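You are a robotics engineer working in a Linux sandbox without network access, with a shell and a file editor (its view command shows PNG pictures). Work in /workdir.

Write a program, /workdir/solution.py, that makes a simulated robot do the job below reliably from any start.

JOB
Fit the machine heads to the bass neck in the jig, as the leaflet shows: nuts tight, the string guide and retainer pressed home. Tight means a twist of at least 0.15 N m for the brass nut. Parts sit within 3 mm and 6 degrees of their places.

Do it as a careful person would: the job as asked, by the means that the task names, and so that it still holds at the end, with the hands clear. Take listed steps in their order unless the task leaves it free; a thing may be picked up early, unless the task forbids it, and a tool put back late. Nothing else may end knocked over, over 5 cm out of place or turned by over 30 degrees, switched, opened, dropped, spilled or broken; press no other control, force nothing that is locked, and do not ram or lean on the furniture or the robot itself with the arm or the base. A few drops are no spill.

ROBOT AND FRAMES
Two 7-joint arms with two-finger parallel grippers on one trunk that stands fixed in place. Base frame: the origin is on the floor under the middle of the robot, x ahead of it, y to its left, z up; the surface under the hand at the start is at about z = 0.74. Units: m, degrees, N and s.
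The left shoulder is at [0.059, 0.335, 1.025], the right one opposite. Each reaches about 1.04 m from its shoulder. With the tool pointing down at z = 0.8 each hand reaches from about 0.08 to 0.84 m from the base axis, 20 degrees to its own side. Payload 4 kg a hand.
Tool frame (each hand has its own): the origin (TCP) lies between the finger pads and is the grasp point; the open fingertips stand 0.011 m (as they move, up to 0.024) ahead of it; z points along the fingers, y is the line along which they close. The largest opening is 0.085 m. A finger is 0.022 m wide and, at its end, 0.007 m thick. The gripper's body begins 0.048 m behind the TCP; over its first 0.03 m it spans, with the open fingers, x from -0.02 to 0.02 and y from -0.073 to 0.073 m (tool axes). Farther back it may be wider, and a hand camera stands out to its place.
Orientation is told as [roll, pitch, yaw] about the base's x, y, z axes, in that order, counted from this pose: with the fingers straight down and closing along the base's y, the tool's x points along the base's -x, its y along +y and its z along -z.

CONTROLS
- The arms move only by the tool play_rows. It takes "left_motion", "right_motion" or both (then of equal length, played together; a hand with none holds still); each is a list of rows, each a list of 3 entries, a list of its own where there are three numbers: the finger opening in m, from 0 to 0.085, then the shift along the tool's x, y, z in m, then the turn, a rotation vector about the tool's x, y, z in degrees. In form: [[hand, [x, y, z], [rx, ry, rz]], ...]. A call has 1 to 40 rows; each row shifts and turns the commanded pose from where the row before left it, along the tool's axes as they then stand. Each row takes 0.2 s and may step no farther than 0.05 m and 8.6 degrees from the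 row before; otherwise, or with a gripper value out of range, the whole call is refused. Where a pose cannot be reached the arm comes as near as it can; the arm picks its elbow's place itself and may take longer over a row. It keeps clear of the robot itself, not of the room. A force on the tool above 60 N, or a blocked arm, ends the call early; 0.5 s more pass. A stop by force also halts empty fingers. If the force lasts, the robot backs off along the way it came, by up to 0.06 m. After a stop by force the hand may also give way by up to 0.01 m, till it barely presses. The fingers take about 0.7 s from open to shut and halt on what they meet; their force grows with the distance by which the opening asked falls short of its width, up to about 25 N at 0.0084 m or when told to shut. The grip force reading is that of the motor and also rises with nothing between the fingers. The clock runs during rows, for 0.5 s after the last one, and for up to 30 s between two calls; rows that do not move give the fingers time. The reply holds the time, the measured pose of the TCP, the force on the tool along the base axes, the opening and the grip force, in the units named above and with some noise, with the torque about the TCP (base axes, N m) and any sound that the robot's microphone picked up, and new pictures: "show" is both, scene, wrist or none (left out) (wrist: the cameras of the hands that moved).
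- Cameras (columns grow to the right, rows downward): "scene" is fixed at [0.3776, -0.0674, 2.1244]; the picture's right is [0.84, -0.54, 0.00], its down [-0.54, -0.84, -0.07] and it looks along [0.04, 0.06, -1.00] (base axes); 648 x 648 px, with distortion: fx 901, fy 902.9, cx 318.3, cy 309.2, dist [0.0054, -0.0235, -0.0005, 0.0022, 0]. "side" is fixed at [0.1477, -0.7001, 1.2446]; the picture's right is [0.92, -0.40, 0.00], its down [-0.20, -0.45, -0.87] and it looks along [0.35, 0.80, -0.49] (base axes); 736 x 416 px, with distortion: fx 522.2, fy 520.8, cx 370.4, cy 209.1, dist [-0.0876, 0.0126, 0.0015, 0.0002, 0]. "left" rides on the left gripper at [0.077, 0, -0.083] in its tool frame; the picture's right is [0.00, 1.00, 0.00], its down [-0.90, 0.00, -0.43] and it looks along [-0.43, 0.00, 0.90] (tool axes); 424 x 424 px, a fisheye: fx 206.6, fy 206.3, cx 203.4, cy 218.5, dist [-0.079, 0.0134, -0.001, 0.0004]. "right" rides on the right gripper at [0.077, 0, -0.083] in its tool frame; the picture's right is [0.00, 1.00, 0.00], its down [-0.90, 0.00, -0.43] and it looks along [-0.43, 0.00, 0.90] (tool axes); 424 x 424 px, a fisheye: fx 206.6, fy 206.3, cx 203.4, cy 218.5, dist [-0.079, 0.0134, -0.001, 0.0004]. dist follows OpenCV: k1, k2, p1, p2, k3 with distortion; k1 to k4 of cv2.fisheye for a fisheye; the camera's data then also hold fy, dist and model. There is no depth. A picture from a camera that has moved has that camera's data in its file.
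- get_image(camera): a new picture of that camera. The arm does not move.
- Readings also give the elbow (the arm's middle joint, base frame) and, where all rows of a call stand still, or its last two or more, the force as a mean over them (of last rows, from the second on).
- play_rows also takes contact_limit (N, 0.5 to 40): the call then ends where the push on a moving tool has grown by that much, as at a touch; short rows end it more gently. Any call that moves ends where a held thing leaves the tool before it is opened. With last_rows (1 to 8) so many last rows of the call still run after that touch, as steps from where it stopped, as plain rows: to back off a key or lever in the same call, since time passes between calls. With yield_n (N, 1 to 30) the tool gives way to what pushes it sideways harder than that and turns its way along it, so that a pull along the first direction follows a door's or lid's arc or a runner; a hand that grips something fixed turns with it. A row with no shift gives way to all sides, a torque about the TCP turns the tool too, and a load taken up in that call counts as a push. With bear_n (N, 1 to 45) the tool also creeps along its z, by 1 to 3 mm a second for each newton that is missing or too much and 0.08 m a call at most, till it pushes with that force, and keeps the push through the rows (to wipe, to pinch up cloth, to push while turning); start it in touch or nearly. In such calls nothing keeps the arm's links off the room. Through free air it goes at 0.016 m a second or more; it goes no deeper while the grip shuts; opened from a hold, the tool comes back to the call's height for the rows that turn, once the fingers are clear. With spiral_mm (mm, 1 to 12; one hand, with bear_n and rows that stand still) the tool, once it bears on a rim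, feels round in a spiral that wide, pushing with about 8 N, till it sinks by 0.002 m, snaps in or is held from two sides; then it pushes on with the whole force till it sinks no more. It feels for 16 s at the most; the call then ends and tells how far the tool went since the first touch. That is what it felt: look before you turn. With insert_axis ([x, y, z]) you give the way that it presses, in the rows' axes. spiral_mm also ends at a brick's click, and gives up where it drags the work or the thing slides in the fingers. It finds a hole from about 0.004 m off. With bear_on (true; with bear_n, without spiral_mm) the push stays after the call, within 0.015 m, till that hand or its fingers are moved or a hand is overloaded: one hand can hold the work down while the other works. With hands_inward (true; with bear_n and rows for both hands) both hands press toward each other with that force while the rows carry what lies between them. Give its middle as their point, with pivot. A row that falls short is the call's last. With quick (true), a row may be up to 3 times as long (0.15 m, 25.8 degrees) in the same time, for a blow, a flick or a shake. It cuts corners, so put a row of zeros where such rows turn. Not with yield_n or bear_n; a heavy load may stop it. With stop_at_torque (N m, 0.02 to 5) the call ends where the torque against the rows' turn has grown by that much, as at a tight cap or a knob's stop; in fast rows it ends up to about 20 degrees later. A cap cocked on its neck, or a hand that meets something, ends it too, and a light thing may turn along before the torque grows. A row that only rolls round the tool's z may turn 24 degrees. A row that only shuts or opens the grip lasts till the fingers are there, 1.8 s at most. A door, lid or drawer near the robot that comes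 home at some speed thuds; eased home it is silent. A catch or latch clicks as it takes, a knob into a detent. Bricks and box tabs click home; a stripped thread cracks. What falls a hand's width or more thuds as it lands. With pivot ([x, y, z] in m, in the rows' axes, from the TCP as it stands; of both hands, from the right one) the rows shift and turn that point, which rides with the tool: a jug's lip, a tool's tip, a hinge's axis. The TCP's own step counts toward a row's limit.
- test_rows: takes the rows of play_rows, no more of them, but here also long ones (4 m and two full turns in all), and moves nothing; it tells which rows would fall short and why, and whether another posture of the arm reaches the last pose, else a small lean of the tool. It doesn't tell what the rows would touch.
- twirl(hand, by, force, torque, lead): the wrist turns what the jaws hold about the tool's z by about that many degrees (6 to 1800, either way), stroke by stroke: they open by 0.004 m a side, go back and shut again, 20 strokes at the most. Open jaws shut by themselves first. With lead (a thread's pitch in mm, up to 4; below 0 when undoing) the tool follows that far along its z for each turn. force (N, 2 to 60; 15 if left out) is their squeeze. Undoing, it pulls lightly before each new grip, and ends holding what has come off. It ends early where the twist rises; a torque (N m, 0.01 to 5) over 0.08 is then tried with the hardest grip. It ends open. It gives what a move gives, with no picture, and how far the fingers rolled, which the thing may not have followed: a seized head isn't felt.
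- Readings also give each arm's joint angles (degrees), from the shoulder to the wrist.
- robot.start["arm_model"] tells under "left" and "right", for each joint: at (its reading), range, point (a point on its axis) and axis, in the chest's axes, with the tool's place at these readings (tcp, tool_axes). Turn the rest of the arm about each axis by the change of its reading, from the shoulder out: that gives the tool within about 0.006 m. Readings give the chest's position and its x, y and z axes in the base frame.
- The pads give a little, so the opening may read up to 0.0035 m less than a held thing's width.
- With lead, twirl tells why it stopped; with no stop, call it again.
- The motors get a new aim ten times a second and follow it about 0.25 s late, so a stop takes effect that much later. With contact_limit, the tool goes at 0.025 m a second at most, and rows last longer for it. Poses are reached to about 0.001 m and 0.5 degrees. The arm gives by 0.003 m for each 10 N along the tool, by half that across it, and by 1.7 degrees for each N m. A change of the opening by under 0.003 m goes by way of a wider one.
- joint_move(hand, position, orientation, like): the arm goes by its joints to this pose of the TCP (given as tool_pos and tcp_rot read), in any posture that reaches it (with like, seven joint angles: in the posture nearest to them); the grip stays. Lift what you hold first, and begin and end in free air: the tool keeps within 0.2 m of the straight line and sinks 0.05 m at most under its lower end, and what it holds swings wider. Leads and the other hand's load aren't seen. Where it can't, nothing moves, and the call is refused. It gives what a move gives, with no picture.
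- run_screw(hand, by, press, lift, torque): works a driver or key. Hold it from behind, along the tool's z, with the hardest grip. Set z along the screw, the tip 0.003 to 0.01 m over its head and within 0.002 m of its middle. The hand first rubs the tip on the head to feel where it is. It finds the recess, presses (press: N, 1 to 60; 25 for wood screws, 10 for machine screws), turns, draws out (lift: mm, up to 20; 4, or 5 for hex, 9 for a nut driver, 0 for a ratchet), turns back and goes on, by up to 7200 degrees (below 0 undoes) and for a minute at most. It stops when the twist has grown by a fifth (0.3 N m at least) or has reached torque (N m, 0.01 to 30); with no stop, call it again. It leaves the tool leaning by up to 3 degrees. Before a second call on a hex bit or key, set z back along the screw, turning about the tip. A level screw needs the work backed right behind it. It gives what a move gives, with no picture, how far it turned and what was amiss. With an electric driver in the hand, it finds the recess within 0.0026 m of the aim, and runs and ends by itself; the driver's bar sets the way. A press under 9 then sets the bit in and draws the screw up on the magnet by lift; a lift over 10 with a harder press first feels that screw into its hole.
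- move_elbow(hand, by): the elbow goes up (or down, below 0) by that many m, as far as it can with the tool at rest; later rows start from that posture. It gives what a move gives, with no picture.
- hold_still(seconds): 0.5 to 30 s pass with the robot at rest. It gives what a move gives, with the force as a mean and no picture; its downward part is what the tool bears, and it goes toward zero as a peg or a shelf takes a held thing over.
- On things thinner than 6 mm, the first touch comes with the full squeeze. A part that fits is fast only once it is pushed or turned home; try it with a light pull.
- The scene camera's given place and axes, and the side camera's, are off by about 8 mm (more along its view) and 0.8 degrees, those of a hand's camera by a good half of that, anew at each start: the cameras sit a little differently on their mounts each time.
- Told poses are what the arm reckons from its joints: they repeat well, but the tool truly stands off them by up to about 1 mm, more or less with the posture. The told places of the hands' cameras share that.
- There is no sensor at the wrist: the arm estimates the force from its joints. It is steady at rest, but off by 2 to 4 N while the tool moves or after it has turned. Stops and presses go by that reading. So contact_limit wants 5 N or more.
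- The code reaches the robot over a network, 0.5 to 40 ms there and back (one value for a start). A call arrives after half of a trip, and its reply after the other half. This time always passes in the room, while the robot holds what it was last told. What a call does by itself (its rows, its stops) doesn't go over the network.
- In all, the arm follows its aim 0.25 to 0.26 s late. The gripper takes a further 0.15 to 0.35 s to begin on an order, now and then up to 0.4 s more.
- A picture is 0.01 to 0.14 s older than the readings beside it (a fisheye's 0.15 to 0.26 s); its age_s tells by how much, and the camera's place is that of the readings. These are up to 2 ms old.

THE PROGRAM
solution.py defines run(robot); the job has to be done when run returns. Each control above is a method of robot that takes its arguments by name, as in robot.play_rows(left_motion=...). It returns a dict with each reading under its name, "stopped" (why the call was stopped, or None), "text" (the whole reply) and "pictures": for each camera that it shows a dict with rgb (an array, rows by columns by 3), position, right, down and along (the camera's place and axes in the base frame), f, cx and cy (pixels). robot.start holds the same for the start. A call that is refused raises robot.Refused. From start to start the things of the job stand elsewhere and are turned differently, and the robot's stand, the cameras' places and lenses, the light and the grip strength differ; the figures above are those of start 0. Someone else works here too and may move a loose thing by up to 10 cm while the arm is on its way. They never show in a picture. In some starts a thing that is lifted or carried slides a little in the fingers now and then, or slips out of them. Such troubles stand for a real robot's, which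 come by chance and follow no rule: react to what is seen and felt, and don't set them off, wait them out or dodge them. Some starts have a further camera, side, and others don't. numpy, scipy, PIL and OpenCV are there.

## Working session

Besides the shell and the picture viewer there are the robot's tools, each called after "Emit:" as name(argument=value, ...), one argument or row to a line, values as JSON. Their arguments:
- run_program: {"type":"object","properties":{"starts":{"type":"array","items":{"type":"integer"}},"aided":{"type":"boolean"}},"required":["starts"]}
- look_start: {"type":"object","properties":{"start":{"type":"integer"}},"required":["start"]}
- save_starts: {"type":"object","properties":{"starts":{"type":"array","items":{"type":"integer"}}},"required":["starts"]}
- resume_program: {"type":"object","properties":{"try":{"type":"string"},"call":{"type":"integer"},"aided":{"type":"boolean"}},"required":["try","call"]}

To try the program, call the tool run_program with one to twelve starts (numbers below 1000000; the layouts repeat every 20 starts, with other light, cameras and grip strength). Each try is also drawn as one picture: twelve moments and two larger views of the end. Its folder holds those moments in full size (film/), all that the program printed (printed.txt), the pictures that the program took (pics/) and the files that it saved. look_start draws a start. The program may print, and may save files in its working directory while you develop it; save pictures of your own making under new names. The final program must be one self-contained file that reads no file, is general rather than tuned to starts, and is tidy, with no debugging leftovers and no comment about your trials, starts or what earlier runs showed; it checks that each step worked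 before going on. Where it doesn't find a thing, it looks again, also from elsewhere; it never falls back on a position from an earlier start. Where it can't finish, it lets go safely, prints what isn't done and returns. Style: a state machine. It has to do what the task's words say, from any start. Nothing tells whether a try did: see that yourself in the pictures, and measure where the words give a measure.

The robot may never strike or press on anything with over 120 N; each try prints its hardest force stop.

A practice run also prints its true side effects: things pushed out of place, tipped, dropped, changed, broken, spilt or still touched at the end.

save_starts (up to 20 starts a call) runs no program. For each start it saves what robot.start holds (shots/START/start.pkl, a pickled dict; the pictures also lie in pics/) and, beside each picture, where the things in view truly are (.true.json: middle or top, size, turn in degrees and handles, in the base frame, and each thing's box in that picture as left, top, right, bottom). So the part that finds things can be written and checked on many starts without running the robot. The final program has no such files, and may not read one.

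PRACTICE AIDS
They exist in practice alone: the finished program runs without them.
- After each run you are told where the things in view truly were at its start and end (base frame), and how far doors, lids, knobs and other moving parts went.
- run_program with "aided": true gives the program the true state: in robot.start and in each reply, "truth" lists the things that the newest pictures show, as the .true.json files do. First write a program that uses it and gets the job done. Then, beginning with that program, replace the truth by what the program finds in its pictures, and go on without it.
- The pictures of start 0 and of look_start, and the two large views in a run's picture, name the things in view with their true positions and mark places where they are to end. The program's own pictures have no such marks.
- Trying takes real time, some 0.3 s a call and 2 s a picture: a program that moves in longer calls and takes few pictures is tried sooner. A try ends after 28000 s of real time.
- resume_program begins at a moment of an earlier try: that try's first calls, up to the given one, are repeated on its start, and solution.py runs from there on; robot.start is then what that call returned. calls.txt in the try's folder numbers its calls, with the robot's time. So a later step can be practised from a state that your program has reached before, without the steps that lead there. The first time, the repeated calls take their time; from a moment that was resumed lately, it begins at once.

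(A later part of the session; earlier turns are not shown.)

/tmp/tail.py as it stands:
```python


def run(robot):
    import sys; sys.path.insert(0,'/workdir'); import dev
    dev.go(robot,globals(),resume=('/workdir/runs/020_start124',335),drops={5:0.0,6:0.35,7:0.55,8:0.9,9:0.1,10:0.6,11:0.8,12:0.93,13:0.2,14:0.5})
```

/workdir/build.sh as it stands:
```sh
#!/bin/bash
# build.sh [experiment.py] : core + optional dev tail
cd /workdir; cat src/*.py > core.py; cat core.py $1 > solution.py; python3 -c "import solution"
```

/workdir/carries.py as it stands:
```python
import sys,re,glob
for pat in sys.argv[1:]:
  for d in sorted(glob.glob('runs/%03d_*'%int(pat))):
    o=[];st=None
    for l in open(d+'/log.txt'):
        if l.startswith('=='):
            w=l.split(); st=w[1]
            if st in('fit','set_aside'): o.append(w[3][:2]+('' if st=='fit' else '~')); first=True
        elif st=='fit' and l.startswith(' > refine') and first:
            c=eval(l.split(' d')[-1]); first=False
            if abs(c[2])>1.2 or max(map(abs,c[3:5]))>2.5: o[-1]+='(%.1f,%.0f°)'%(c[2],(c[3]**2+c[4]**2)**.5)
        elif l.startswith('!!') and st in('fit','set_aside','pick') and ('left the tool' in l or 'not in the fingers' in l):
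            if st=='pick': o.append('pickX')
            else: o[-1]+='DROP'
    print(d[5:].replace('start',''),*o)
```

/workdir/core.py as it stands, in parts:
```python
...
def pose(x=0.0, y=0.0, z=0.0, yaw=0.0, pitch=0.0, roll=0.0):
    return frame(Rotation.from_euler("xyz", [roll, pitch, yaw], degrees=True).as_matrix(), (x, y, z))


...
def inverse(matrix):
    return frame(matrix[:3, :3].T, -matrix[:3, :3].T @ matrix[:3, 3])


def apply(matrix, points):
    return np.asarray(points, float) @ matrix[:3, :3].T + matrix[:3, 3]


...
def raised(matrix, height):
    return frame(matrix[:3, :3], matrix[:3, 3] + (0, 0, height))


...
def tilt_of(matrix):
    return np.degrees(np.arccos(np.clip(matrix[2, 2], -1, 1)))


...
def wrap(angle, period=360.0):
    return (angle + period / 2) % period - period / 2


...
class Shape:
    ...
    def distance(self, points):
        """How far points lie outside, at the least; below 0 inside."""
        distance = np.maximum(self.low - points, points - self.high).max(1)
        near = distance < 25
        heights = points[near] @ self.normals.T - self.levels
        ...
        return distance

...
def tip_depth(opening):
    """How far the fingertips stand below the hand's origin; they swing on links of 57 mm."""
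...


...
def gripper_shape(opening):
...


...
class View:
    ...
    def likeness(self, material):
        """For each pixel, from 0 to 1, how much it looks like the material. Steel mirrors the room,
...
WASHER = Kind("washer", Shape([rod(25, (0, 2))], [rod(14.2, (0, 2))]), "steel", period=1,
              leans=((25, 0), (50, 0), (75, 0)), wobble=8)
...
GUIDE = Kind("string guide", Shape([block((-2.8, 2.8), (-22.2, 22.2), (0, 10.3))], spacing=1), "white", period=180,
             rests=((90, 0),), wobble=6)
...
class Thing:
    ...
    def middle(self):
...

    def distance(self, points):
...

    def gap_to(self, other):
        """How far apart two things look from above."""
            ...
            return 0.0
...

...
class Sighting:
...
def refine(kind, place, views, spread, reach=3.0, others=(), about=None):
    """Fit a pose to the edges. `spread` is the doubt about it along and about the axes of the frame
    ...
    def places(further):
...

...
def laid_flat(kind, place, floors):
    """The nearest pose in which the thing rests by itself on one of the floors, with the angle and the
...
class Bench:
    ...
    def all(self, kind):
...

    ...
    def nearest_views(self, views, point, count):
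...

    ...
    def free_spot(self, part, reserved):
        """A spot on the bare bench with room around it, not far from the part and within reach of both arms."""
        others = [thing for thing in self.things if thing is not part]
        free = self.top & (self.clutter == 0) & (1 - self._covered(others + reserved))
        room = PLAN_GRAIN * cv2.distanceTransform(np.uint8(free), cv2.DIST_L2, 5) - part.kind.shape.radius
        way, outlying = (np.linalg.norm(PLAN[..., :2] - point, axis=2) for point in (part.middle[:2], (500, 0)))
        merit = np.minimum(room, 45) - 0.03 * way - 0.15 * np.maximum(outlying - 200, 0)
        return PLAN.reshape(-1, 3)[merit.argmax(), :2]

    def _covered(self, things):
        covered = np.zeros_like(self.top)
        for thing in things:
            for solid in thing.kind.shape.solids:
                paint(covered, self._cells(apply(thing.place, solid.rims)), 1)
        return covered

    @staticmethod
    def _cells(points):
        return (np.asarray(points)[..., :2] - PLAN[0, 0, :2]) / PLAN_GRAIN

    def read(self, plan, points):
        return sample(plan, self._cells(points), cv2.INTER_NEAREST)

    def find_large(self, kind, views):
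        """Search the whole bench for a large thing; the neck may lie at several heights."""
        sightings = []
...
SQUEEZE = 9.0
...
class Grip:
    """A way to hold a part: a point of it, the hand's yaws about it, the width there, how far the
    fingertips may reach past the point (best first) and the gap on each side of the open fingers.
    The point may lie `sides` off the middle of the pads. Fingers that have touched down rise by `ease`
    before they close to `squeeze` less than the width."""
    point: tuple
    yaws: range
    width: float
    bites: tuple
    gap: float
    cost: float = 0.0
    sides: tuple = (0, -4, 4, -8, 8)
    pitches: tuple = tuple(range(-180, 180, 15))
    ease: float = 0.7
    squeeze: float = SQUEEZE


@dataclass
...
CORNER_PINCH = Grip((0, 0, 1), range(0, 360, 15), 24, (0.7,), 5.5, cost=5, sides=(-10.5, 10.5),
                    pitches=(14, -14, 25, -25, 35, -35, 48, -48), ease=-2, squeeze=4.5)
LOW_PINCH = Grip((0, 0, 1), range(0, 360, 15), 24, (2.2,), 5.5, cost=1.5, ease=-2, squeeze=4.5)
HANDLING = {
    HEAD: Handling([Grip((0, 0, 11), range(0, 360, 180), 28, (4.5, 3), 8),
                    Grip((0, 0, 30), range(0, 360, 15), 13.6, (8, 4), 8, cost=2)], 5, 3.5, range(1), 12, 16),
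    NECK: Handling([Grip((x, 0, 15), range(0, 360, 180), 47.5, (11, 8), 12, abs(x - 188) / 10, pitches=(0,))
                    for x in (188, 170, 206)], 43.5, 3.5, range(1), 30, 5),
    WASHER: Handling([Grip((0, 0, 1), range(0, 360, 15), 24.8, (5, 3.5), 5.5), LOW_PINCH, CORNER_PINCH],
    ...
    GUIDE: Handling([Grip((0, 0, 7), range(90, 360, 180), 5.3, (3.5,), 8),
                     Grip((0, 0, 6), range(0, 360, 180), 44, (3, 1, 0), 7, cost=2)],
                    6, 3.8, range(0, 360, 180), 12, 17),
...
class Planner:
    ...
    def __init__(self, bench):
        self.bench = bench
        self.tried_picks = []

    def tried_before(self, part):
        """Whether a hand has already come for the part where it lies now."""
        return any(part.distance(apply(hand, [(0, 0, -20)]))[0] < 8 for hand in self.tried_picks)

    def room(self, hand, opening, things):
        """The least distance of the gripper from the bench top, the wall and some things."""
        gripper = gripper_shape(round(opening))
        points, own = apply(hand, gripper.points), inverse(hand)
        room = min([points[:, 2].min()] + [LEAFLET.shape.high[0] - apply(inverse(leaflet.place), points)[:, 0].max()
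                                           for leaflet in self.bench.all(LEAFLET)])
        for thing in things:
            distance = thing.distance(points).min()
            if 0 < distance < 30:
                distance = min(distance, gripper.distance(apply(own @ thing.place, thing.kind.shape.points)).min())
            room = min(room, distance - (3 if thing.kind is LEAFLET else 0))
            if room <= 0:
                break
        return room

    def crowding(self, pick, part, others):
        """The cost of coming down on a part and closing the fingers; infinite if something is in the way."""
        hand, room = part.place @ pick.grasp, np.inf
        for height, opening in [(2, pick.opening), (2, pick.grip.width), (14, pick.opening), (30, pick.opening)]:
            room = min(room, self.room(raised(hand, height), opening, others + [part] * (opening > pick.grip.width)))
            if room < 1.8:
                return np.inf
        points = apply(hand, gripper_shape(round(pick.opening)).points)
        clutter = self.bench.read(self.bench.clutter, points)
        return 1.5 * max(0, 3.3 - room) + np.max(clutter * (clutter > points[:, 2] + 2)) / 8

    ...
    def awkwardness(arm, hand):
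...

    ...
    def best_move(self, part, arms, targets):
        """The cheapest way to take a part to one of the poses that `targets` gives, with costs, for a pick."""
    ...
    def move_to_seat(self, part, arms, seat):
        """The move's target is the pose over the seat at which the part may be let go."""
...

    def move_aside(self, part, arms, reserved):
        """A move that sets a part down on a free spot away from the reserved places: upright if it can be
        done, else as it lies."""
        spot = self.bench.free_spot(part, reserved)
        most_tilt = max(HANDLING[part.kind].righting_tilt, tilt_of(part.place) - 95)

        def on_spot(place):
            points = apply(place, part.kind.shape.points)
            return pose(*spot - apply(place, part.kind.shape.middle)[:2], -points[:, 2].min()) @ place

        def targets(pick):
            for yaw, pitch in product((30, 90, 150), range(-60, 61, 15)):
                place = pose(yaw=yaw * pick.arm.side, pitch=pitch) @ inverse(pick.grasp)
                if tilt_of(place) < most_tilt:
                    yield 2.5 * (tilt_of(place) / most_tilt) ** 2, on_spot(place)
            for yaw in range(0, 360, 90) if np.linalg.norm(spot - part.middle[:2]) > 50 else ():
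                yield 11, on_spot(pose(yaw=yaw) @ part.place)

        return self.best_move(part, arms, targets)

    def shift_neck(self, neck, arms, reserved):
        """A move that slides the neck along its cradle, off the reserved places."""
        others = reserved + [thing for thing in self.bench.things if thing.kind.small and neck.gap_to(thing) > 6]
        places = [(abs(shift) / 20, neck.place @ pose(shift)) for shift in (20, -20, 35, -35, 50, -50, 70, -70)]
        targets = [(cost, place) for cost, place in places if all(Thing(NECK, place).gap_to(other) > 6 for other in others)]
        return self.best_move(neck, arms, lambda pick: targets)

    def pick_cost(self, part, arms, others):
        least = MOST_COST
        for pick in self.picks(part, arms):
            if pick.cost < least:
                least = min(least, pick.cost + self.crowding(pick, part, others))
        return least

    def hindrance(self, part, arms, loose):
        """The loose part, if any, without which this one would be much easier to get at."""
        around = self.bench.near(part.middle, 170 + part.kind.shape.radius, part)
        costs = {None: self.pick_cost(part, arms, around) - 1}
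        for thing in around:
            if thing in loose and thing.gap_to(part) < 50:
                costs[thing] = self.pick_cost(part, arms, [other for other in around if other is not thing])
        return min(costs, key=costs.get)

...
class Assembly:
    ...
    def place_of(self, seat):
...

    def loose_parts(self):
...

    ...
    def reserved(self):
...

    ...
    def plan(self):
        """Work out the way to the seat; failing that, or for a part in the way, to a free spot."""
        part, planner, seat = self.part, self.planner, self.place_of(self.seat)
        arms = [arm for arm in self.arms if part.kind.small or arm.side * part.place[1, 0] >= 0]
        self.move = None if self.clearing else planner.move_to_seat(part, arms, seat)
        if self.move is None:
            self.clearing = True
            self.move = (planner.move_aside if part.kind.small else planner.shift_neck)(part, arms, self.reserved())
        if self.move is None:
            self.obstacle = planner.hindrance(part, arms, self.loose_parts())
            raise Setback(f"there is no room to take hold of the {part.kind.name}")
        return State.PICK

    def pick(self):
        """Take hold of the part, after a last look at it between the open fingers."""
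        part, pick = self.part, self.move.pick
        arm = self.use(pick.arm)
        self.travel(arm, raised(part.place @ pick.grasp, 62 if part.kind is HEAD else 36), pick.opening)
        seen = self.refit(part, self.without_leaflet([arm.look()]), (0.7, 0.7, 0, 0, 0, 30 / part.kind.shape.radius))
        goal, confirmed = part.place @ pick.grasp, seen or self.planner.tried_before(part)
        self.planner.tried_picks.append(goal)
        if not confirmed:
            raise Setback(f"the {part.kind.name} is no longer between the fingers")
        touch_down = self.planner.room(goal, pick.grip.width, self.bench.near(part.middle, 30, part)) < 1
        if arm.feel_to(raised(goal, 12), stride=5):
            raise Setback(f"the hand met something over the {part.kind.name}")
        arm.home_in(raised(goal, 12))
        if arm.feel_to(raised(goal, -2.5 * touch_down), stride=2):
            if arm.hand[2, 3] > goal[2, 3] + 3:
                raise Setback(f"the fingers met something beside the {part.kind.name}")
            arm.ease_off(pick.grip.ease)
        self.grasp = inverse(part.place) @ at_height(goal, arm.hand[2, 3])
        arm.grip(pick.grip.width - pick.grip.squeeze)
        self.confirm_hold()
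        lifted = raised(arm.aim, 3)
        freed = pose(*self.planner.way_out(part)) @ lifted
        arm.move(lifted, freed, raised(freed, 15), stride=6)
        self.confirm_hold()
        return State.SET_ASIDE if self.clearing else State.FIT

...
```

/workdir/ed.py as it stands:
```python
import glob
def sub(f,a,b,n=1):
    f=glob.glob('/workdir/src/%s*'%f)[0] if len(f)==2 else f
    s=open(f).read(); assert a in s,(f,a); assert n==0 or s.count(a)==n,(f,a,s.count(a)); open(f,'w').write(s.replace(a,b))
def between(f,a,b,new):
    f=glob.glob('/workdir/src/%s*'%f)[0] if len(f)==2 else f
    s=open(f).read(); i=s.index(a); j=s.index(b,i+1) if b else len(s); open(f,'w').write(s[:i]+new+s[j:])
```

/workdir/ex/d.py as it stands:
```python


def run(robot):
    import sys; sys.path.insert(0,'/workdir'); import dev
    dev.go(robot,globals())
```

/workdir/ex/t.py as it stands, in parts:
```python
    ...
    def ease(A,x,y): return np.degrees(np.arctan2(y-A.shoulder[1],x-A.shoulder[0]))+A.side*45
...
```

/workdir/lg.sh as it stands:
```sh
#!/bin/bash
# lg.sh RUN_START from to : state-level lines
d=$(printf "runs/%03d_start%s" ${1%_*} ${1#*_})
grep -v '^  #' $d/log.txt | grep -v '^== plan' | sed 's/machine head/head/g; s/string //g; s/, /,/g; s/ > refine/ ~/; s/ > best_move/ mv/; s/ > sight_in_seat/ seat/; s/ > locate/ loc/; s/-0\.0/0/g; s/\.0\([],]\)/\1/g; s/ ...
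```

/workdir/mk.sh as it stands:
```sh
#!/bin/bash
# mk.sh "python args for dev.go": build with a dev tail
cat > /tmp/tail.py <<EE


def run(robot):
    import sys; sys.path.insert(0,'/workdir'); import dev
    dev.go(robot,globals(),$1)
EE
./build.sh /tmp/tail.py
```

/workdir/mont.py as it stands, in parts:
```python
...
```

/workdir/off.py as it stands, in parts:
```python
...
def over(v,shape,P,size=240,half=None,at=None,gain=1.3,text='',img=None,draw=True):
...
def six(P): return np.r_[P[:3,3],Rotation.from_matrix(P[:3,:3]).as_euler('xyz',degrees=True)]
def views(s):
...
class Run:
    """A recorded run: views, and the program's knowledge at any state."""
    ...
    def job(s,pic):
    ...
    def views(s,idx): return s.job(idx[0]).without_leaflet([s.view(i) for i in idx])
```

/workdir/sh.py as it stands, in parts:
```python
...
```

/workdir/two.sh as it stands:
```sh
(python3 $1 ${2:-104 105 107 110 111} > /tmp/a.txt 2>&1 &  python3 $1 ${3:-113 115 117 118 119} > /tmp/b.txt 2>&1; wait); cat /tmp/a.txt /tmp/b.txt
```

Emit:
resume_program(
  try="020_start124",
  call=335,
  aided=true,
)

```text
start 124: the program ran to its end; ended at 1422 s after 508 calls; force stops 0; side effects: none; picture: runs/025_start124/film.png
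truly, at the start (base frame, m): machine head middle [0.626, 0.258, 0.77], turned -8.0 degrees; machine head middle [0.366, 0.298, 0.77], turned 24.0 degrees; machine head middle [0.397, 0.21, 0.77], turned 94.0 degrees; machine head middle [0.502, 0.153, 0.77], turned -38.0 degrees; bass neck middle [0.292, -0.154, 0.774], turned -90.0 degrees; washer middle [0.558, -0.134, 0.758], turned -93.0 degrees; washer middle [0.555, -0.188, 0.758], turned -93.0 degrees; washer middle [0.552, -0.242, 0.758], turned -93.0 degrees; washer middle [0.549, -0.296, 0.758], turned -93.0 degrees; brass nut middle [0.52, -0.08, 0.744], turned 104.0 degrees; brass nut middle [0.227, -0.095, 0.744], turned -142.0 degrees; brass nut middle [0.372, 0.038, 0.75], turned 164.0 degrees; brass nut middle [0.464, -0.153, 0.751], turned -136.0 degrees; white string guide middle [0.304, 0.132, 0.745], turned 33.0 degrees; black string retainer middle [0.439, -0.397, 0.75], turned 145.0 degrees; green parts board middle [0.531, -0.253, 0.748], turned -93.0 degrees
truly, at the end (base frame, m): machine head middle [0.389, 0.065, 0.782], turned -90.0 degrees; machine head middle [0.389, 0.001, 0.782], turned -90.0 degrees; machine head middle [0.482, 0.065, 0.782], turned 90.0 degrees; machine head middle [0.481, 0.001, 0.782], turned 90.0 degrees; bass neck middle [0.435, -0.146, 0.78], turned -90.0 degrees; washer middle [0.46, 0.0, 0.784], turned -63.0 degrees; washer middle [0.46, 0.065, 0.784], turned -62.0 degrees; washer middle [0.468, -0.107, 0.752], turned 15.0 degrees; washer middle [0.412, 0.001, 0.784], turned -42.0 degrees; brass nut middle [0.536, -0.052, 0.744], turned 116.0 degrees; brass nut middle [0.227, -0.095, 0.744], turned -142.0 degrees; brass nut middle [0.387, 0.168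, 0.744], turned -120.0 degrees; brass nut middle [0.542, 0.134, 0.744], turned -30.0 degrees; white string guide middle [0.304, 0.132, 0.745], turned 33.0 degrees; black string retainer middle [0.463, 0.162, 0.75], turned -170.0 degrees; black power plug middle [0.412, 0.526, 0.746], turned -90.0 degrees
done 8 of 15; setbacks 8
```

```bash
cd /workdir; python3 carries.py 25; cat > br.sh <<'E'
#!/bin/bash
# brief log
./lg.sh $1 1 '$' ${2:-120} | grep "^ mv\|^!!\|DROP\|find_small\|^== survey\|^== fini\|^ seat\|^SAY \(loc\|check\|Not\)" | sed 's/Setback//; s/ > find_small/ fs/; s/ -> .*//; s/^\( seat [a-z]*\) [^ ]* \([^=]*\)=.*off/\1 \2 /' | uniq
E
chmod +x br.sh; ./br.sh 25_124 | head -120
```

```text
025_124 waDROP wa waDROP pickX pickX pickX pickX pickX wa(-1.4,0°) waDROP wa
 mv right cost 0.1/0.1 w25/36 [557.5,-133.5,36.7,-166.1,0]
SAY TEST DROP
!! fit ('the washer is not in the fingers')
 fs washer [554.5,-132.1,17,-15.3,0] 0.70=0.76*0.93 err[-0.5,-0.1,0] t0
 mv right cost 0.0/0.0 w25/36 [554.9,-131.8,36.8,-1.1,0]
 seat washer 0.27 [-0.5,0.8,0,0,0,1.5]
 mv right cost 0.0/0.3 w25/36 [554.9,-187,36.7,0.2,0]
SAY TEST DROP
!! fit ('the washer is not in the fingers')
 fs washer [524.7,-101.5,5.3,73.4,26.9] 0.50=0.54*0.91 err[-0.3,0,0.2] t26
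 mv right cost 7.9/9.1 w24/35 [527.9,-94.5,30.6,-75.2,39.4]
!! pick ('the washer is not in the fingers')
 fs washer [522.9,-102.2,5.2,86.9,25.4] 0.50=0.55*0.92 err[-0.1,0.2,0.1] t25
 mv right cost 7.9/9.4 w24/35 [523.5,-95.7,30.6,-94,38.6]
!! pick ('the washer is not in the fingers')
 fs washer [525.2,-102.1,5.1,87.2,25.8] 0.50=0.56*0.90 err[0.3,0.4,0] t25
 mv right cost 5.9/9.6 w24/35 [526.9,-95.6,30.5,98.7,12.8]
!! pick ('the washer is not in the fingers')
 fs washer [522.7,-102.2,5,85.8,25.3] 0.46=0.52*0.88 err[-0.2,0.2,-0.1] t25
 mv left cost 8.6/9.6 w24/35 [522.8,-95.1,30.7,86.7,39.2]
!! pick ('the washer is not in the fingers')
 fs washer [525.2,-101.4,3.6,71.5,21.5] 0.47=0.57*0.83 err[0.3,-0.1,-0.5] t20
 mv right cost 7.0/10.4 w24/35 [529.2,-96.8,29.9,-81.4,19.4]
!! pick ('the washer is not in the fingers')
 fs washer [523.7,-100,0,-73.3,0] 0.53=0.60*0.94 err[-0.3,0,0] t0
 mv right cost 7.4/12.1 w24/35 [523.5,-105.1,26,89.3,35]
 seat washer 0.37 [-0.4,0,0,0,0,0.7]
 mv right cost 0.1/0.1 w25/36 [552,-242.8,36.8,167.2,0]
SAY TEST DROP
!! fit ('the washer is not in the fingers')
 fs washer [435.9,-339.4,62.6,-87.5,45.2] 0.30=0.60*0.85 err[-113.1,-44.1,45.3] t0
== survey washer7 washer #287 pic80 1032s
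 fs washer [431.1,401.9,9.9,87.7,52.7] 0.16=0.52*0.64 err[-28.9,337.7,-33.5] t0
 fs nut [535.5,-52.2,0,116.1,0] 0.57=0.67*0.85 err[-0.5,-0.2,0] t0
 mv right cost 0.0/0.0 w25/36 [549.3,-295.8,36.7,-17.7,0]
 seat washer 0.35 [-0.3,0.6,0,0,0,-0.4]
SAY locate: the washer is not where it was seen
 fs washer
== survey washer8 washer #359 pic107 1155s
 fs washer
== survey washer8 None #390 pic122 1200s
 fs washer
== survey washer8 None #421 pic137 1252s
 fs washer [450.5,-96.1,65.2,-89.2,81.8] 0.16=0.59*0.79 err[-17.4,9.9,53.3] t90
SAY locate: the washer is not where it was seen
 fs washer [408.7,-297,39.9,0.5,74] 0.22=0.39*0.82 err[-58.3,-190,28.2] t90
SAY locate: the washer is not where it was seen
 fs washer [451.2,-250,65.3,88.7,76.7] 0.16=0.61*0.77 err[-16.8,-142,53.5] t90
== survey washer8 washer #476 pic164 1357s
 fs washer
== finish washer8 None #507 pic179 1407s
SAY Not done: washer,nut,nut,nut,nut,guide,retainer.
```

```bash
cd /workdir && cat > z2.py <<'E'
from off import *
R=Run('25_124'); j=R.job(80)
c=np.array([468,-107,12.3]); idx=list(range(76,179)); V=R.views(idx)
for i,v in zip(idx,V): v.i=i
near=j.bench.nearest_views(V,c,40); print([v.i for v in near]); near=sorted(near,key=lambda v:v.i)[:8]
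best=max((refine(WASHER,pose(*c,y,90)@pose(z=-1),near,(1,1,0,0,0,10),3) for y in range(0,180,15)),key=lambda s:s.match); print(six(best.place),best.contrast,best.match)
P=best.place
ims=[over(v,WASHER.shape,P,225,half=28,text=v.i,draw=False,gain=1.6) for v in near]+[over(v,WASHER.shape,P,225,half=28,img=np.dstack([v.likeness('steel')*150]*3)) for v in near]
cv2.imwrite('v/a.png',np.vstack([np.hstack(ims[k:k+8]) for k in (0,8)]))
E
python3 z2.py
```

```text
[153, 156, 154, 76, 145, 77, 114, 78, 88, 171, 168, 129, 117, 125, 172, 167, 115, 130, 116, 83, 163]
[ 468.03 -108.35   12.3  -110.21   90.      0.  ] 0.19353340566158295 0.3445934071772811<sys>:0: UserWarning: Gimbal lock detected. Setting third angle to zero since it is not possible to uniquely determine all angles.
```

View /workdir/v/a.png

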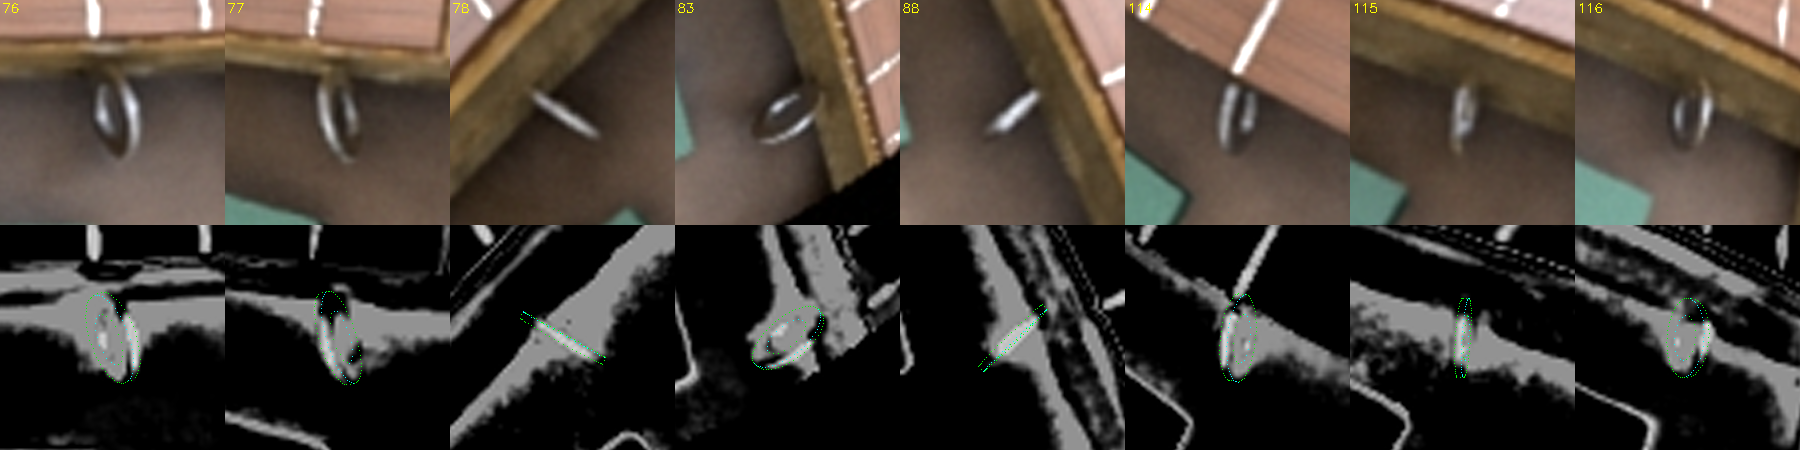

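```bash
cd /workdir && cat > /tmp/e.py <<'E'
from ed import *
sub('60','''    before they close to `squeeze` less than the width."""''','''    before they close to `squeeze` less than the width. The part may be tilted by up to `most_tilt`."""''')
sub('60','''    squeeze: float = SQUEEZE
''','''    squeeze: float = SQUEEZE
    most_tilt: float = 180.0
''')
sub('60','48, -48), ease=-2, squeeze=4.5)','48, -48), ease=-2, squeeze=4.5, most_tilt=8)')
sub('60','''        picks = []
        for grip, arm in product(HANDLING[part.kind].grips, arms):
''','''        picks = []
        grips = [grip for grip in HANDLING[part.kind].grips if tilt_of(part.place) <= grip.most_tilt]
        for grip, arm in product(grips, arms):
''')
between('60','    def tried_before','    def room','''    def tried_before(self, part):
        """How often a hand has already come for the part where it lies now."""
        return sum(part.distance(apply(hand, [(0, 0, -20)]))[0] < 8 for hand in self.tried_picks)

''')
sub('60','self.pick_cost(part, arms, around) - 1}','self.pick_cost(part, arms, around) - 2}')
sub('70','''        if self.move is None:
            self.obstacle = planner.hindrance(part, arms, self.loose_parts())
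            raise Setback''','''        if self.move is None or planner.tried_before(part) > 1:
            self.obstacle = planner.hindrance(part, arms, self.loose_parts())
        if self.move is None or self.obstacle:
            raise Setback''')
E
python3 - < /tmp/e.py; ./mk.sh "resume=('/workdir/runs/020_start124',335),drops={6:0.35,8:0.9,9:0.1,10:0.6,11:0.8,12:0.93,13:0.2,14:0.5}"
```

```text
(no output)
```

Emit:
resume_program(
  try="020_start124",
  call=335,
  aided=true,
)

```text
start 124: the program ran to its end; ended at 2551 s after 1217 calls; force stops 0; side effects: none; picture: runs/026_start124/film.png
truly, at the start (base frame, m): machine head middle [0.626, 0.258, 0.77], turned -8.0 degrees; machine head middle [0.366, 0.298, 0.77], turned 24.0 degrees; machine head middle [0.397, 0.21, 0.77], turned 94.0 degrees; machine head middle [0.502, 0.153, 0.77], turned -38.0 degrees; bass neck middle [0.292, -0.154, 0.774], turned -90.0 degrees; washer middle [0.558, -0.134, 0.758], turned -93.0 degrees; washer middle [0.555, -0.188, 0.758], turned -93.0 degrees; washer middle [0.552, -0.242, 0.758], turned -93.0 degrees; washer middle [0.549, -0.296, 0.758], turned -93.0 degrees; brass nut middle [0.52, -0.08, 0.744], turned 104.0 degrees; brass nut middle [0.227, -0.095, 0.744], turned -142.0 degrees; brass nut middle [0.372, 0.038, 0.75], turned 164.0 degrees; brass nut middle [0.464, -0.153, 0.751], turned -136.0 degrees; white string guide middle [0.304, 0.132, 0.745], turned 33.0 degrees; black string retainer middle [0.439, -0.397, 0.75], turned 145.0 degrees; green parts board middle [0.531, -0.253, 0.748], turned -93.0 degrees
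truly, at the end (base frame, m): machine head middle [0.389, 0.066, 0.782], turned -91.0 degrees; machine head middle [0.389, 0.002, 0.782], turned -92.0 degrees; machine head middle [0.481, 0.064, 0.782], turned 90.0 degrees; machine head middle [0.481, 0.0, 0.782], turned 88.0 degrees; bass neck middle [0.432, -0.146, 0.78], turned -91.0 degrees; washer middle [0.458, 0.001, 0.784], turned -78.0 degrees; washer middle [0.459, 0.064, 0.784], turned 25.0 degrees; washer middle [0.411, 0.001, 0.784], turned -96.0 degrees; washer middle [0.412, 0.065, 0.784], turned 165.0 degrees; brass nut middle [0.459, 0.001, 0.788], turned 14.0 degrees; brass nut middle [0.411, 0.001, 0.788], turned -120.0 degrees; brass nut middle [0.459, 0.065, 0.788], turned -157.0 degrees; brass nut middle [0.411, 0.065, 0.788], turned -147.0 degrees; white string guide middle [0.387, 0.171, 0.743], turned 12.0 degrees; black string retainer middle [0.463, 0.162, 0.75], turned -170.0 degrees; black power plug middle [0.412, 0.526, 0.746], turned -90.0 degrees
done 13 of 15; setbacks 27
```

```bash
cd /workdir; python3 carries.py 26; ./br.sh 26_124 | head -120
```

```text
026_124 wa waDROP wa wa waDROP pickX pickX pickX waDROP wa nuDROP nu nuDROP nu nuDROP nu nuDROP nu guDROP gu~
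 mv right cost 0.1/0.1 w25/36 [557.9,-133.8,36.7,-162.7,0]
 seat washer 0.41 [0.1,0.6,0,0,0,1.1]
 mv right cost 0.1/0.4 w25/36 [554.9,-187.6,36.7,-165.8,0]
SAY TEST DROP
!! fit ('the washer is not in the fingers')
 fs washer [525.5,-97.5,4.3,-59.4,23.9] 0.41=0.48*0.85 err[-0.3,0.1,0.2] t23
 mv right cost 6.6/9.0 w24/35 [526.2,-98.6,28.4,-75.8,22.5]
 seat washer 0.37 [-1.3,0.5,0,0,0,0.2]
 mv right cost 0.0/0.0 w25/36 [552,-241.3,36.8,2,0]
 seat washer 0.36 [-0.1,0.2,0,0,0,0.4]
 mv right cost 0.1/0.3 w25/36 [549.2,-294.9,36.8,-15.2,0]
SAY TEST DROP
!! fit ('the washer is not in the fingers')
 fs washer [422.5,40.7,42.9,-0.4,0] 0.65=0.74*0.88 err[-0.5,0.7,-0.1] t0
 mv right cost 6.1/9.0 w24/35 [426.8,38.5,68.9,-30,14]
!! pick ('the washer is not in the fingers')
 fs washer [422.8,40.2,42.9,-1.9,0] 0.69=0.78*0.88 err[-0.2,0.2,-0.1] t0
 mv right cost 6.1/8.9 w24/35 [427.5,38.8,68.9,166.4,14]
!! pick ('the washer is not in the fingers')
 fs washer [422.9,40.7,42.9,0.8,0] 0.57=0.71*0.80 err[-0.1,-0.3,-0.1] t0
 mv right cost 6.1/9.0 w24/35 [424.1,36.7,68.9,-74,14]
!! pick ('the washer is not in the fingers')
 seat washer 0.02 [-0.4,-1.5,9.8,-0.3,-0.8,0.3]
SAY check: the washer is not in its seat
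 fs washer [423.5,41,42.9,-0.7,0] 0.63=0.76*0.83 err[-0.5,0,-0.1] t0
 mv right cost 6.1/9.0 w24/35 [421.2,44.7,68.9,118.5,14]
!! fit ('the right hand fell short of its goal (stopped in row 4 (right hand): the held thing left the tool; the 
 seat washer 0.02 [-0.4,-1.3,9.7,0.1,-0.3,0.3]
SAY check: the washer is not in its seat
 fs washer [222.9,-97.1,0,-0.1,0] 0.31=0.47*0.69 err[-189.1,-98.1,-43] t0
SAY locate: the washer is not where it was seen
 fs washer
== survey washer8 washer #283 pic78 1071s
 fs washer [423.7,49.8,42.9,-1.5,0] 0.56=0.65*0.86 err[-0.3,-0.2,-0.1] t0
 mv left cost 6.2/8.8 w24/35 [423.9,45.2,68.9,91.1,14]
 seat washer 0.40 [-0.5,-0.5,0,0,0,-0.3]
 mv left cost 1.1/1.1 w21/34 [519.5,-80.3,25.4,-165.5,0]
SAY TEST DROP
!! fit ('the nut is not in the fingers')
 fs nut [514.1,-72.2,0,43,0] 0.61=0.70*0.87 err[0.1,-0.2,0] t0
 mv left cost 1.3/1.3 w21/34 [514,-72.6,25.4,133.1,0]
 seat nut 0.23 [-0.5,0.1,6.2,-0.2,-0.1,58.9]
 seat nut 0.34 [-0.3,-0.1,0,0,0,-16]
 mv left cost 0.8/0.9 w21/34 [541.6,133.8,25.4,-119.9,0]
SAY TEST DROP
!! fit ('the nut is not in the fingers')
 fs nut [619,146.4,0,57.1,0] 0.47=0.58*0.82 err[0,-0.6,0] t0
 mv left cost 0.8/0.8 w21/34 [386.9,167.9,25.4,-29.9,0]
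 seat nut 0.26 [0,0,6.7,-0.2,-0.4,-0.4]
 seat nut 0.36 [-0.4,0.1,0,0,0,54.2]
 mv left cost 1.2/1.2 w21/34 [226.9,-95.1,25.4,-172.5,0]
SAY TEST DROP
!! fit ('the nut is not in the fingers')
 fs nut [348.3,-64.4,0,46.9,0] 0.55=0.63*0.87 err[0.3,-0.4,0] t0
 mv left cost 1.2/1.2 w21/34 [348.1,-64.5,25.4,16.4,0]
 seat nut 0.25 [-0.4,-0.4,6.6,0.7,0.9,30.8]
 seat nut 0.33 [0.2,-0.3,0,0,0,28.8]
 mv left cost 1.1/1.1 w21/34 [618.9,146.3,25.4,86.9,0]
SAY TEST DROP
!! fit ('the nut is not in the fingers')
 seat nut 00 [1,0,12.4,2.9,-3.9,-2.6]
SAY check: the nut is not in its seat
 fs nut [434.9,77.9,42.9,35.5,0] 0.62=0.74*0.84 err[-0.1,-0.1,-0.1] t180
 mv left cost 2.8/3.2 w21/34 [430.7,77.4,69.9,-175,0]
 seat nut 0.25 [-0.6,-0.2,6.5,0.8,0.3,59.1]
 seat nut 0.31 [-0.3,0,0,0,0,2.4]
 mv left cost 0.2/0.5 w5/21 [303.9,131.9,27.6,123,0]
SAY TEST DROP
!! fit ('the guide is not in the fingers')
 fs guide [323.8,89.2,2.8,-168.2,90] 0.63=0.80*0.78 err[-0.2,0.2,-0.2] t90
 mv left cost 2.9/14.0 w44/58 [317.7,88.2,23.6,11.9,0]
 fs guide [392.3,172.3,2.8,11.8,90] 0.63=0.81*0.78 err[0.3,0.2,-0.2] t90
 mv NONE
!! plan ('there is no room to take hold of the guide')
 mv NONE
!! plan ('there is no room to take hold of the guide')
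 mv NONE
!! plan ('there is no room to take hold of the guide')
 mv NONE
!! plan ('there is no room to take hold of the guide')
 mv NONE
!! plan ('there is no room to take hold of the guide')
 mv NONE
!! plan ('there is no room to take hold of the guide')
 mv NONE
!! plan ('there is no room to take hold of the guide')
 mv NONE
!! plan ('there is no room to take hold of the guide')
 mv NONE
!! plan ('there is no room to take hold of the guide')
 mv NONE
!! plan ('there is no room to take hold of the guide')
 mv NONE
!! plan ('there is no room to take hold of the guide')
 mv NONE
!! plan ('there is no room to take hold of the guide')
 mv NONE
!! plan ('there is no room to take hold of the guide')
 mv NONE
!! plan ('there is no room to take hold of the guide')
 mv NONE
!! plan ('there is no room to take hold of the guide')
 mv NONE
!! plan ('there is no room to take hold of the guide')
== finish guide13 guide #1216 pic251 2547s
SAY Not done: guide,retainer.
```

```bash
cd /workdir && grep -B2 -A1 "pick/grip" runs/026_start124/log.txt | sed -n 21,50p | sed 's/ M[-0-9.]* q\[[^]]*\] e[0-9]*//' | cut -c1-140
```

```text
  #141 783s r pick/home_in/move [2] p[548.8,-296.0,49.5] r[0.0,0.1,-15.2] w36.0/0 F[1,0,-1]
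  #142 785s r pick/feel_to [9, 6.0] p[549.2,-295.4,36.5] r[0.0,0.1,-15.2] w36.0/0 F[0,0,1]
  #143 787s r pick/grip [2] p[548.9,-295.5,37.0] r[0.0,-0.3,-15.2] w24.4/41 F[0,0,0]
  #144 789s r pick/move [8] p[548.7,-296.0,55.5] r[0.0,-0.3,-15.2] w24.4/41 F[0,0,-2]
--
  #172 842s r pick/home_in/move [2] p[425.8,38.7,80.7] r[0.5,-14.1,-30.5] w35.2/0 F[1,0,-1]
  #173 844s r pick/feel_to [10, 6.0] p[426.2,38.6,67.6] r[0.0,-14.3,-30.0] w35.2/0 F[-2,2,3]
  #174 845s r pick/grip [2] p[426.6,38.3,69.7] r[0.0,-14.3,-30.0] w19.6/2 F[-3,0,8]
!! pick Setback('the washer is not in the fingers')
--
  #197 892s r pick/home_in/move [2] p[427.2,38.6,80.9] r[0.2,14.2,166.4] w35.2/0 F[-1,0,1]
  #198 895s r pick/feel_to [10, 6.0] p[427.7,38.7,67.5] r[0.1,14.2,166.4] w35.2/0 F[0,0,3]
  #199 900s r pick/grip [2] p[428.1,39.1,70.0] r[0.0,14.2,166.4] w19.2/0 F[0,0,6]
!! pick Setback('the washer is not in the fingers')
--
  #223 961s r pick/home_in/move [2] p[423.9,36.7,80.9] r[0.1,-14.1,-74.0] w35.6/0 F[0,0,0]
  #224 964s r pick/feel_to [10, 6.0] p[424.4,36.6,67.3] r[0.0,-14.1,-74.0] w35.6/1 F[-1,0,4]
  #225 965s r pick/grip [2] p[423.9,38.0,69.8] r[0.2,-13.7,-74.0] w18.8/2 F[-1,2,8]
!! pick Setback('the washer is not in the fingers')
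--
  #252 1026s r pick/home_in/move [2] p[421.4,44.3,80.6] r[0.1,-13.9,118.6] w35.6/0 F[-1,0,1]
  #253 1029s r pick/feel_to [10, 6.0] p[421.3,44.4,67.5] r[0.1,-13.9,118.6] w35.6/0 F[-1,-1,2]
  #254 1030s r pick/grip [2] p[422.0,44.8,68.7] r[-0.1,-13.9,118.6] w23.6/16 F[0,-1,4]
  #255 1032s r pick/move [8] p[421.8,44.3,84.8] r[-0.1,-13.9,118.6] w23.6/15 F[1,-2,-2]
--
  #327 1170s l pick/feel_to [10, 6.0] p[424.4,45.8,68.1] r[0.1,13.9,91.2] w34.8/0 F[-3,2,0] TOUCH
  #328 1171s l pick/ease_off [2] p[424.5,45.7,68.1] r[0.0,13.9,91.2] w34.8/0 F[-4,2,4]
  #329 1173s l pick/grip [2] p[424.8,45.1,68.9] r[0.0,13.8,91.2] w23.6/17 F[-2,2,7]
  #330 1175s l pick/move [8] p[424.1,45.4,83.7] r[0.0,13.8,91.2] w23.6/17 F[-2,0,-2]
--
```

```bash
cd /workdir && cat > /tmp/e.py <<'E'
from ed import *
sub('70','-2.5 * touch_down','-5 * touch_down')
sub('60','ease=-2,','ease=-2.5,',0)
sub('60','''Grip((0, 0, 6), range(0, 360, 180), 44, (3, 1, 0), 7, cost=2)],''','''Grip((0, 0, 6.5), range(0, 360, 180), 44, (3, 2.2), 7, cost=2),
                     Grip((0, 0, 6.5), range(0, 360, 180), 44, (2.2,), 7, cost=3, sides=(-9.3, 9.3), ease=0)],''')
sub('40','''        merit = np.minimum(room, 45) - ''','''        merit = np.minimum(room, 45 + tilt_of(part.place) / 4) - ''')
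between('60','    def move_aside','    def shift_neck','''    def move_aside(self, part, arms, reserved):
        """A move that sets a part down on a free spot away from the reserved places: upright if it can be
        done, else as it lies, with its top toward the side from which a leaning hand can right it."""
        spot = self.bench.free_spot(part, reserved)
        most_tilt = max(HANDLING[part.kind].righting_tilt, tilt_of(part.place) - 65)
        swing = wrap(self.open_side(part, spot, arms) - np.degrees(np.arctan2(*part.place[1::-1, 2])))

        def on_spot(place):
            points = apply(place, part.kind.shape.points)
            return pose(*spot - apply(place, part.kind.shape.middle)[:2], -points[:, 2].min()) @ place

        def targets(pick):
            for yaw, pitch in product((30, 90, 150), np.arange(-60, 61, 7.5)):
                place = pose(yaw=yaw * pick.arm.side, pitch=pitch) @ inverse(pick.grasp)
                for fall in (0, 2.5, 5) if tilt_of(place) < most_tilt else ():
                    yield 2.5 * (tilt_of(place) / most_tilt) ** 2 + fall / 2, raised(on_spot(place), fall)
            if np.linalg.norm(spot - part.middle[:2]) > 50 or abs(swing) > 25:
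                yield 13, on_spot(pose(yaw=swing) @ part.place)

        return self.best_move(part, arms, targets)

    def open_side(self, part, spot, arms):
        """The direction in which a hand over a spot can lean with most ease."""
        others = self.bench.near((*spot, 0), 250, part)

        def cost(yaw):
            hand = pose(*spot, 12, yaw + 180, -55) @ pose(z=tip_depth(30), yaw=180)
            return (min(self.awkwardness(arm, hand) for arm in arms) + self.clutter_cost(hand, 50)
                    + 10 * (self.room(hand, 50, others) < 2))

        return min(range(0, 360, 30), key=cost)

''')
between('60','        points = apply(hand, gripper_shape(round(pick.opening)).points)','    @staticmethod\n    def awkwardness','''        return 1.5 * max(0, 3.3 - room) + self.clutter_cost(hand, pick.opening)

    def clutter_cost(self, hand, opening):
        points = apply(hand, gripper_shape(round(opening)).points)
        clutter = self.bench.read(self.bench.clutter, points)
        return np.max(clutter * (clutter > points[:, 2] + 2)) / 8

''')
E
python3 - < /tmp/e.py; ./build.sh ex/d.py
cat > top.py <<'E'
"""Plan the righting of toppled parts at random places."""
from off import *
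import sys
rng=np.random.default_rng(int(sys.argv[1]))
for spec in sys.argv[2:]:
  run,pic,kn=spec.split(':'); R=Run(run); K=[k for k in HANDLING if kn in k.name][0]
  for tilt in K.rests+((180,0),)*(K is GUIDE):
    for rep in range(4):
        j=R.job(int(pic)); seat=j.seat=[s for s in j.seats if s.kind is K and not s.part][0]; part=[t for t in j.loose_parts() if t.kind is K][0]; a=part.middle[:2]; b=j.place_of(seat)[:2,3]
        while True:
            xy=a+rng.uniform()*(b-a)+rng.normal(0,35,2); P=pose(*xy,0,rng.uniform(0,360),*tilt); P=raised(P,-apply(P,K.shape.points)[:,2].min()); part.place=P
            if all(o.gap_to(part)>1 for o in j.bench.near(part.middle,80,part)): break
        o=[]; t0=time.time()
        for step in range(5):
            m=j.planner.move_to_seat(part,j.arms,j.place_of(seat))
            if m: o.append('SEAT%.0f(%.0f>%.0f)'%(m.cost,tilt_of(part.place@m.pick.grasp),tilt_of(m.target@m.pick.grasp))); break
            m=j.planner.move_aside(part,j.arms,j.reserved())
            if not m: o.append('NONE'); break
            o.append('%s%.0f(w%.0f %.0f>%.0f t%.0f z%.0f)'%(m.pick.arm.name[0],m.cost,m.pick.grip.width,tilt_of(part.place@m.pick.grasp),tilt_of(m.target@m.pick.grasp),tilt_of(m.target),apply(m.target,K.shape.points)[:,2].min())); part.place=laid_flat(K,m.target,[0])[0]
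        print(kn,tilt,xy.round(),*o,'%.0fs'%(time.time()-t0),flush=True)
E
timeout 560 sh two.sh top.py "1 20_124:161:guide 20_124:169:retainer 20_124:125:nut" "2 20_116:42:head"
```

```text
guide (90, 0) [341.  50.] l22(w44 15>15 t90 z0) l14(w44 45>23 t23 z5) SEAT0(0>0) 3s
guide (90, 0) [311.  78.] l20(w44 0>0 t90 z0) l14(w44 45>23 t23 z5) SEAT0(0>0) 4s
guide (90, 0) [363. -64.] NONE 0s
guide (90, 0) [332. 174.] l14(w44 60>8 t23 z-0) SEAT1(0>0) 3s
guide (180, 0) [315.  33.] l18(w44 0>0 t180 z0) l14(w44 45>23 t23 z5) SEAT0(0>0) 5s
guide (180, 0) [314.  96.] l16(w44 0>0 t180 z0) l12(w44 60>8 t23 z-0) SEAT1(0>0) 8s
guide (180, 0) [324.  84.] l16(w44 0>0 t180 z0) l14(w44 45>23 t23 z5) SEAT0(0>0) 6s
guide (180, 0) [372. -54.] NONE 1s
retainer (59, 0) [485. 127.] SEAT4(14>45) 3s
retainer (59, 0) [470. 130.] SEAT4(14>45) 4s
retainer (59, 0) [454. 198.] SEAT5(14>45) 4s
retainer (59, 0) [386. -92.] SEAT5(14>45) 7s
retainer (90, 0) [418. 162.] SEAT8(45>45) 6s
retainer (90, 0) [414. 127.] SEAT8(45>45) 9s
retainer (90, 0) [495. 124.] l16(w17 47>38 t98 z0) SEAT9(45>45) 13s
retainer (90, 0) [510. 112.] l6(w17 0>0 t90 z0) SEAT15(15>75) 18s
retainer (180, 0) [436. 117.] NONE 3s
retainer (180, 0) [413. 185.] l16(w17 0>0 t180 z0) NONE 20s
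retainer (180, 0) [524. 121.] l16(w17 0>0 t180 z0) NONE 24s
retainer (180, 0) [450. 167.] l17(w17 0>0 t180 z0) NONE 22s
nut (90, 0) [505. -75.] l10(w24 15>38 t38 z-0) SEAT1(0>0) 7s
nut (90, 0) [528. -81.] l9(w24 30>23 t38 z0) SEAT1(0>0) 11s
nut (90, 0) [522. -44.] l11(w24 0>53 t37 z-0) SEAT1(0>0) 12s
nut (90, 0) [547. -93.] r11(w24 0>45 t45 z0) SEAT1(0>0) 4s
head (0, 90) [533. 269.] l10(w14 21>60 t15 z0) SEAT0(0>0) 2s
head (0, 90) [527. 189.] l16(w14 30>53 t8 z-0) SEAT0(0>0) 3s
head (0, 90) [529. 315.] l9(w14 15>60 t15 z0) SEAT0(0>0) 3s
head (0, 90) [491. 257.] l10(w14 21>60 t15 z0) SEAT1(0>0) 6s
head (0, -90) [542. 275.] l12(w14 21>53 t23 z0) SEAT0(0>0) 2s
head (0, -90) [568. 342.] l10(w14 15>53 t23 z0) SEAT0(0>0) 3s
head (0, -90) [528. 352.] l10(w14 15>53 t23 z0) SEAT0(0>0) 3s
head (0, -90) [621. 360.] l9(w14 45>38 t8 z-0) SEAT0(0>0) 4s
head (-90, 0) [562. 300.] l6(w28 45>37 t7 z-0) SEAT0(0>0) 4s
head (-90, 0) [486. 248.] l6(w28 45>38 t8 z-0) SEAT0(0>0) 4s
head (-90, 0) [508. 204.] NONE 2s
head (-90, 0) [620. 305.] l6(w28 45>37 t7 z-0) SEAT0(0>0) 4s
head (138, 0) [521. 307.] l7(w28 33>37 t68 z0) SEAT0(0>0) 5s
head (138, 0) [630. 305.] l7(w28 33>38 t68 z0) SEAT0(0>0) 4s
head (138, 0) [597. 307.] l7(w28 48>23 t68 z0) SEAT0(0>0) 5s
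head (138, 0) [585. 323.] l7(w28 48>23 t68 z0) SEAT0(0>0) 4s
```

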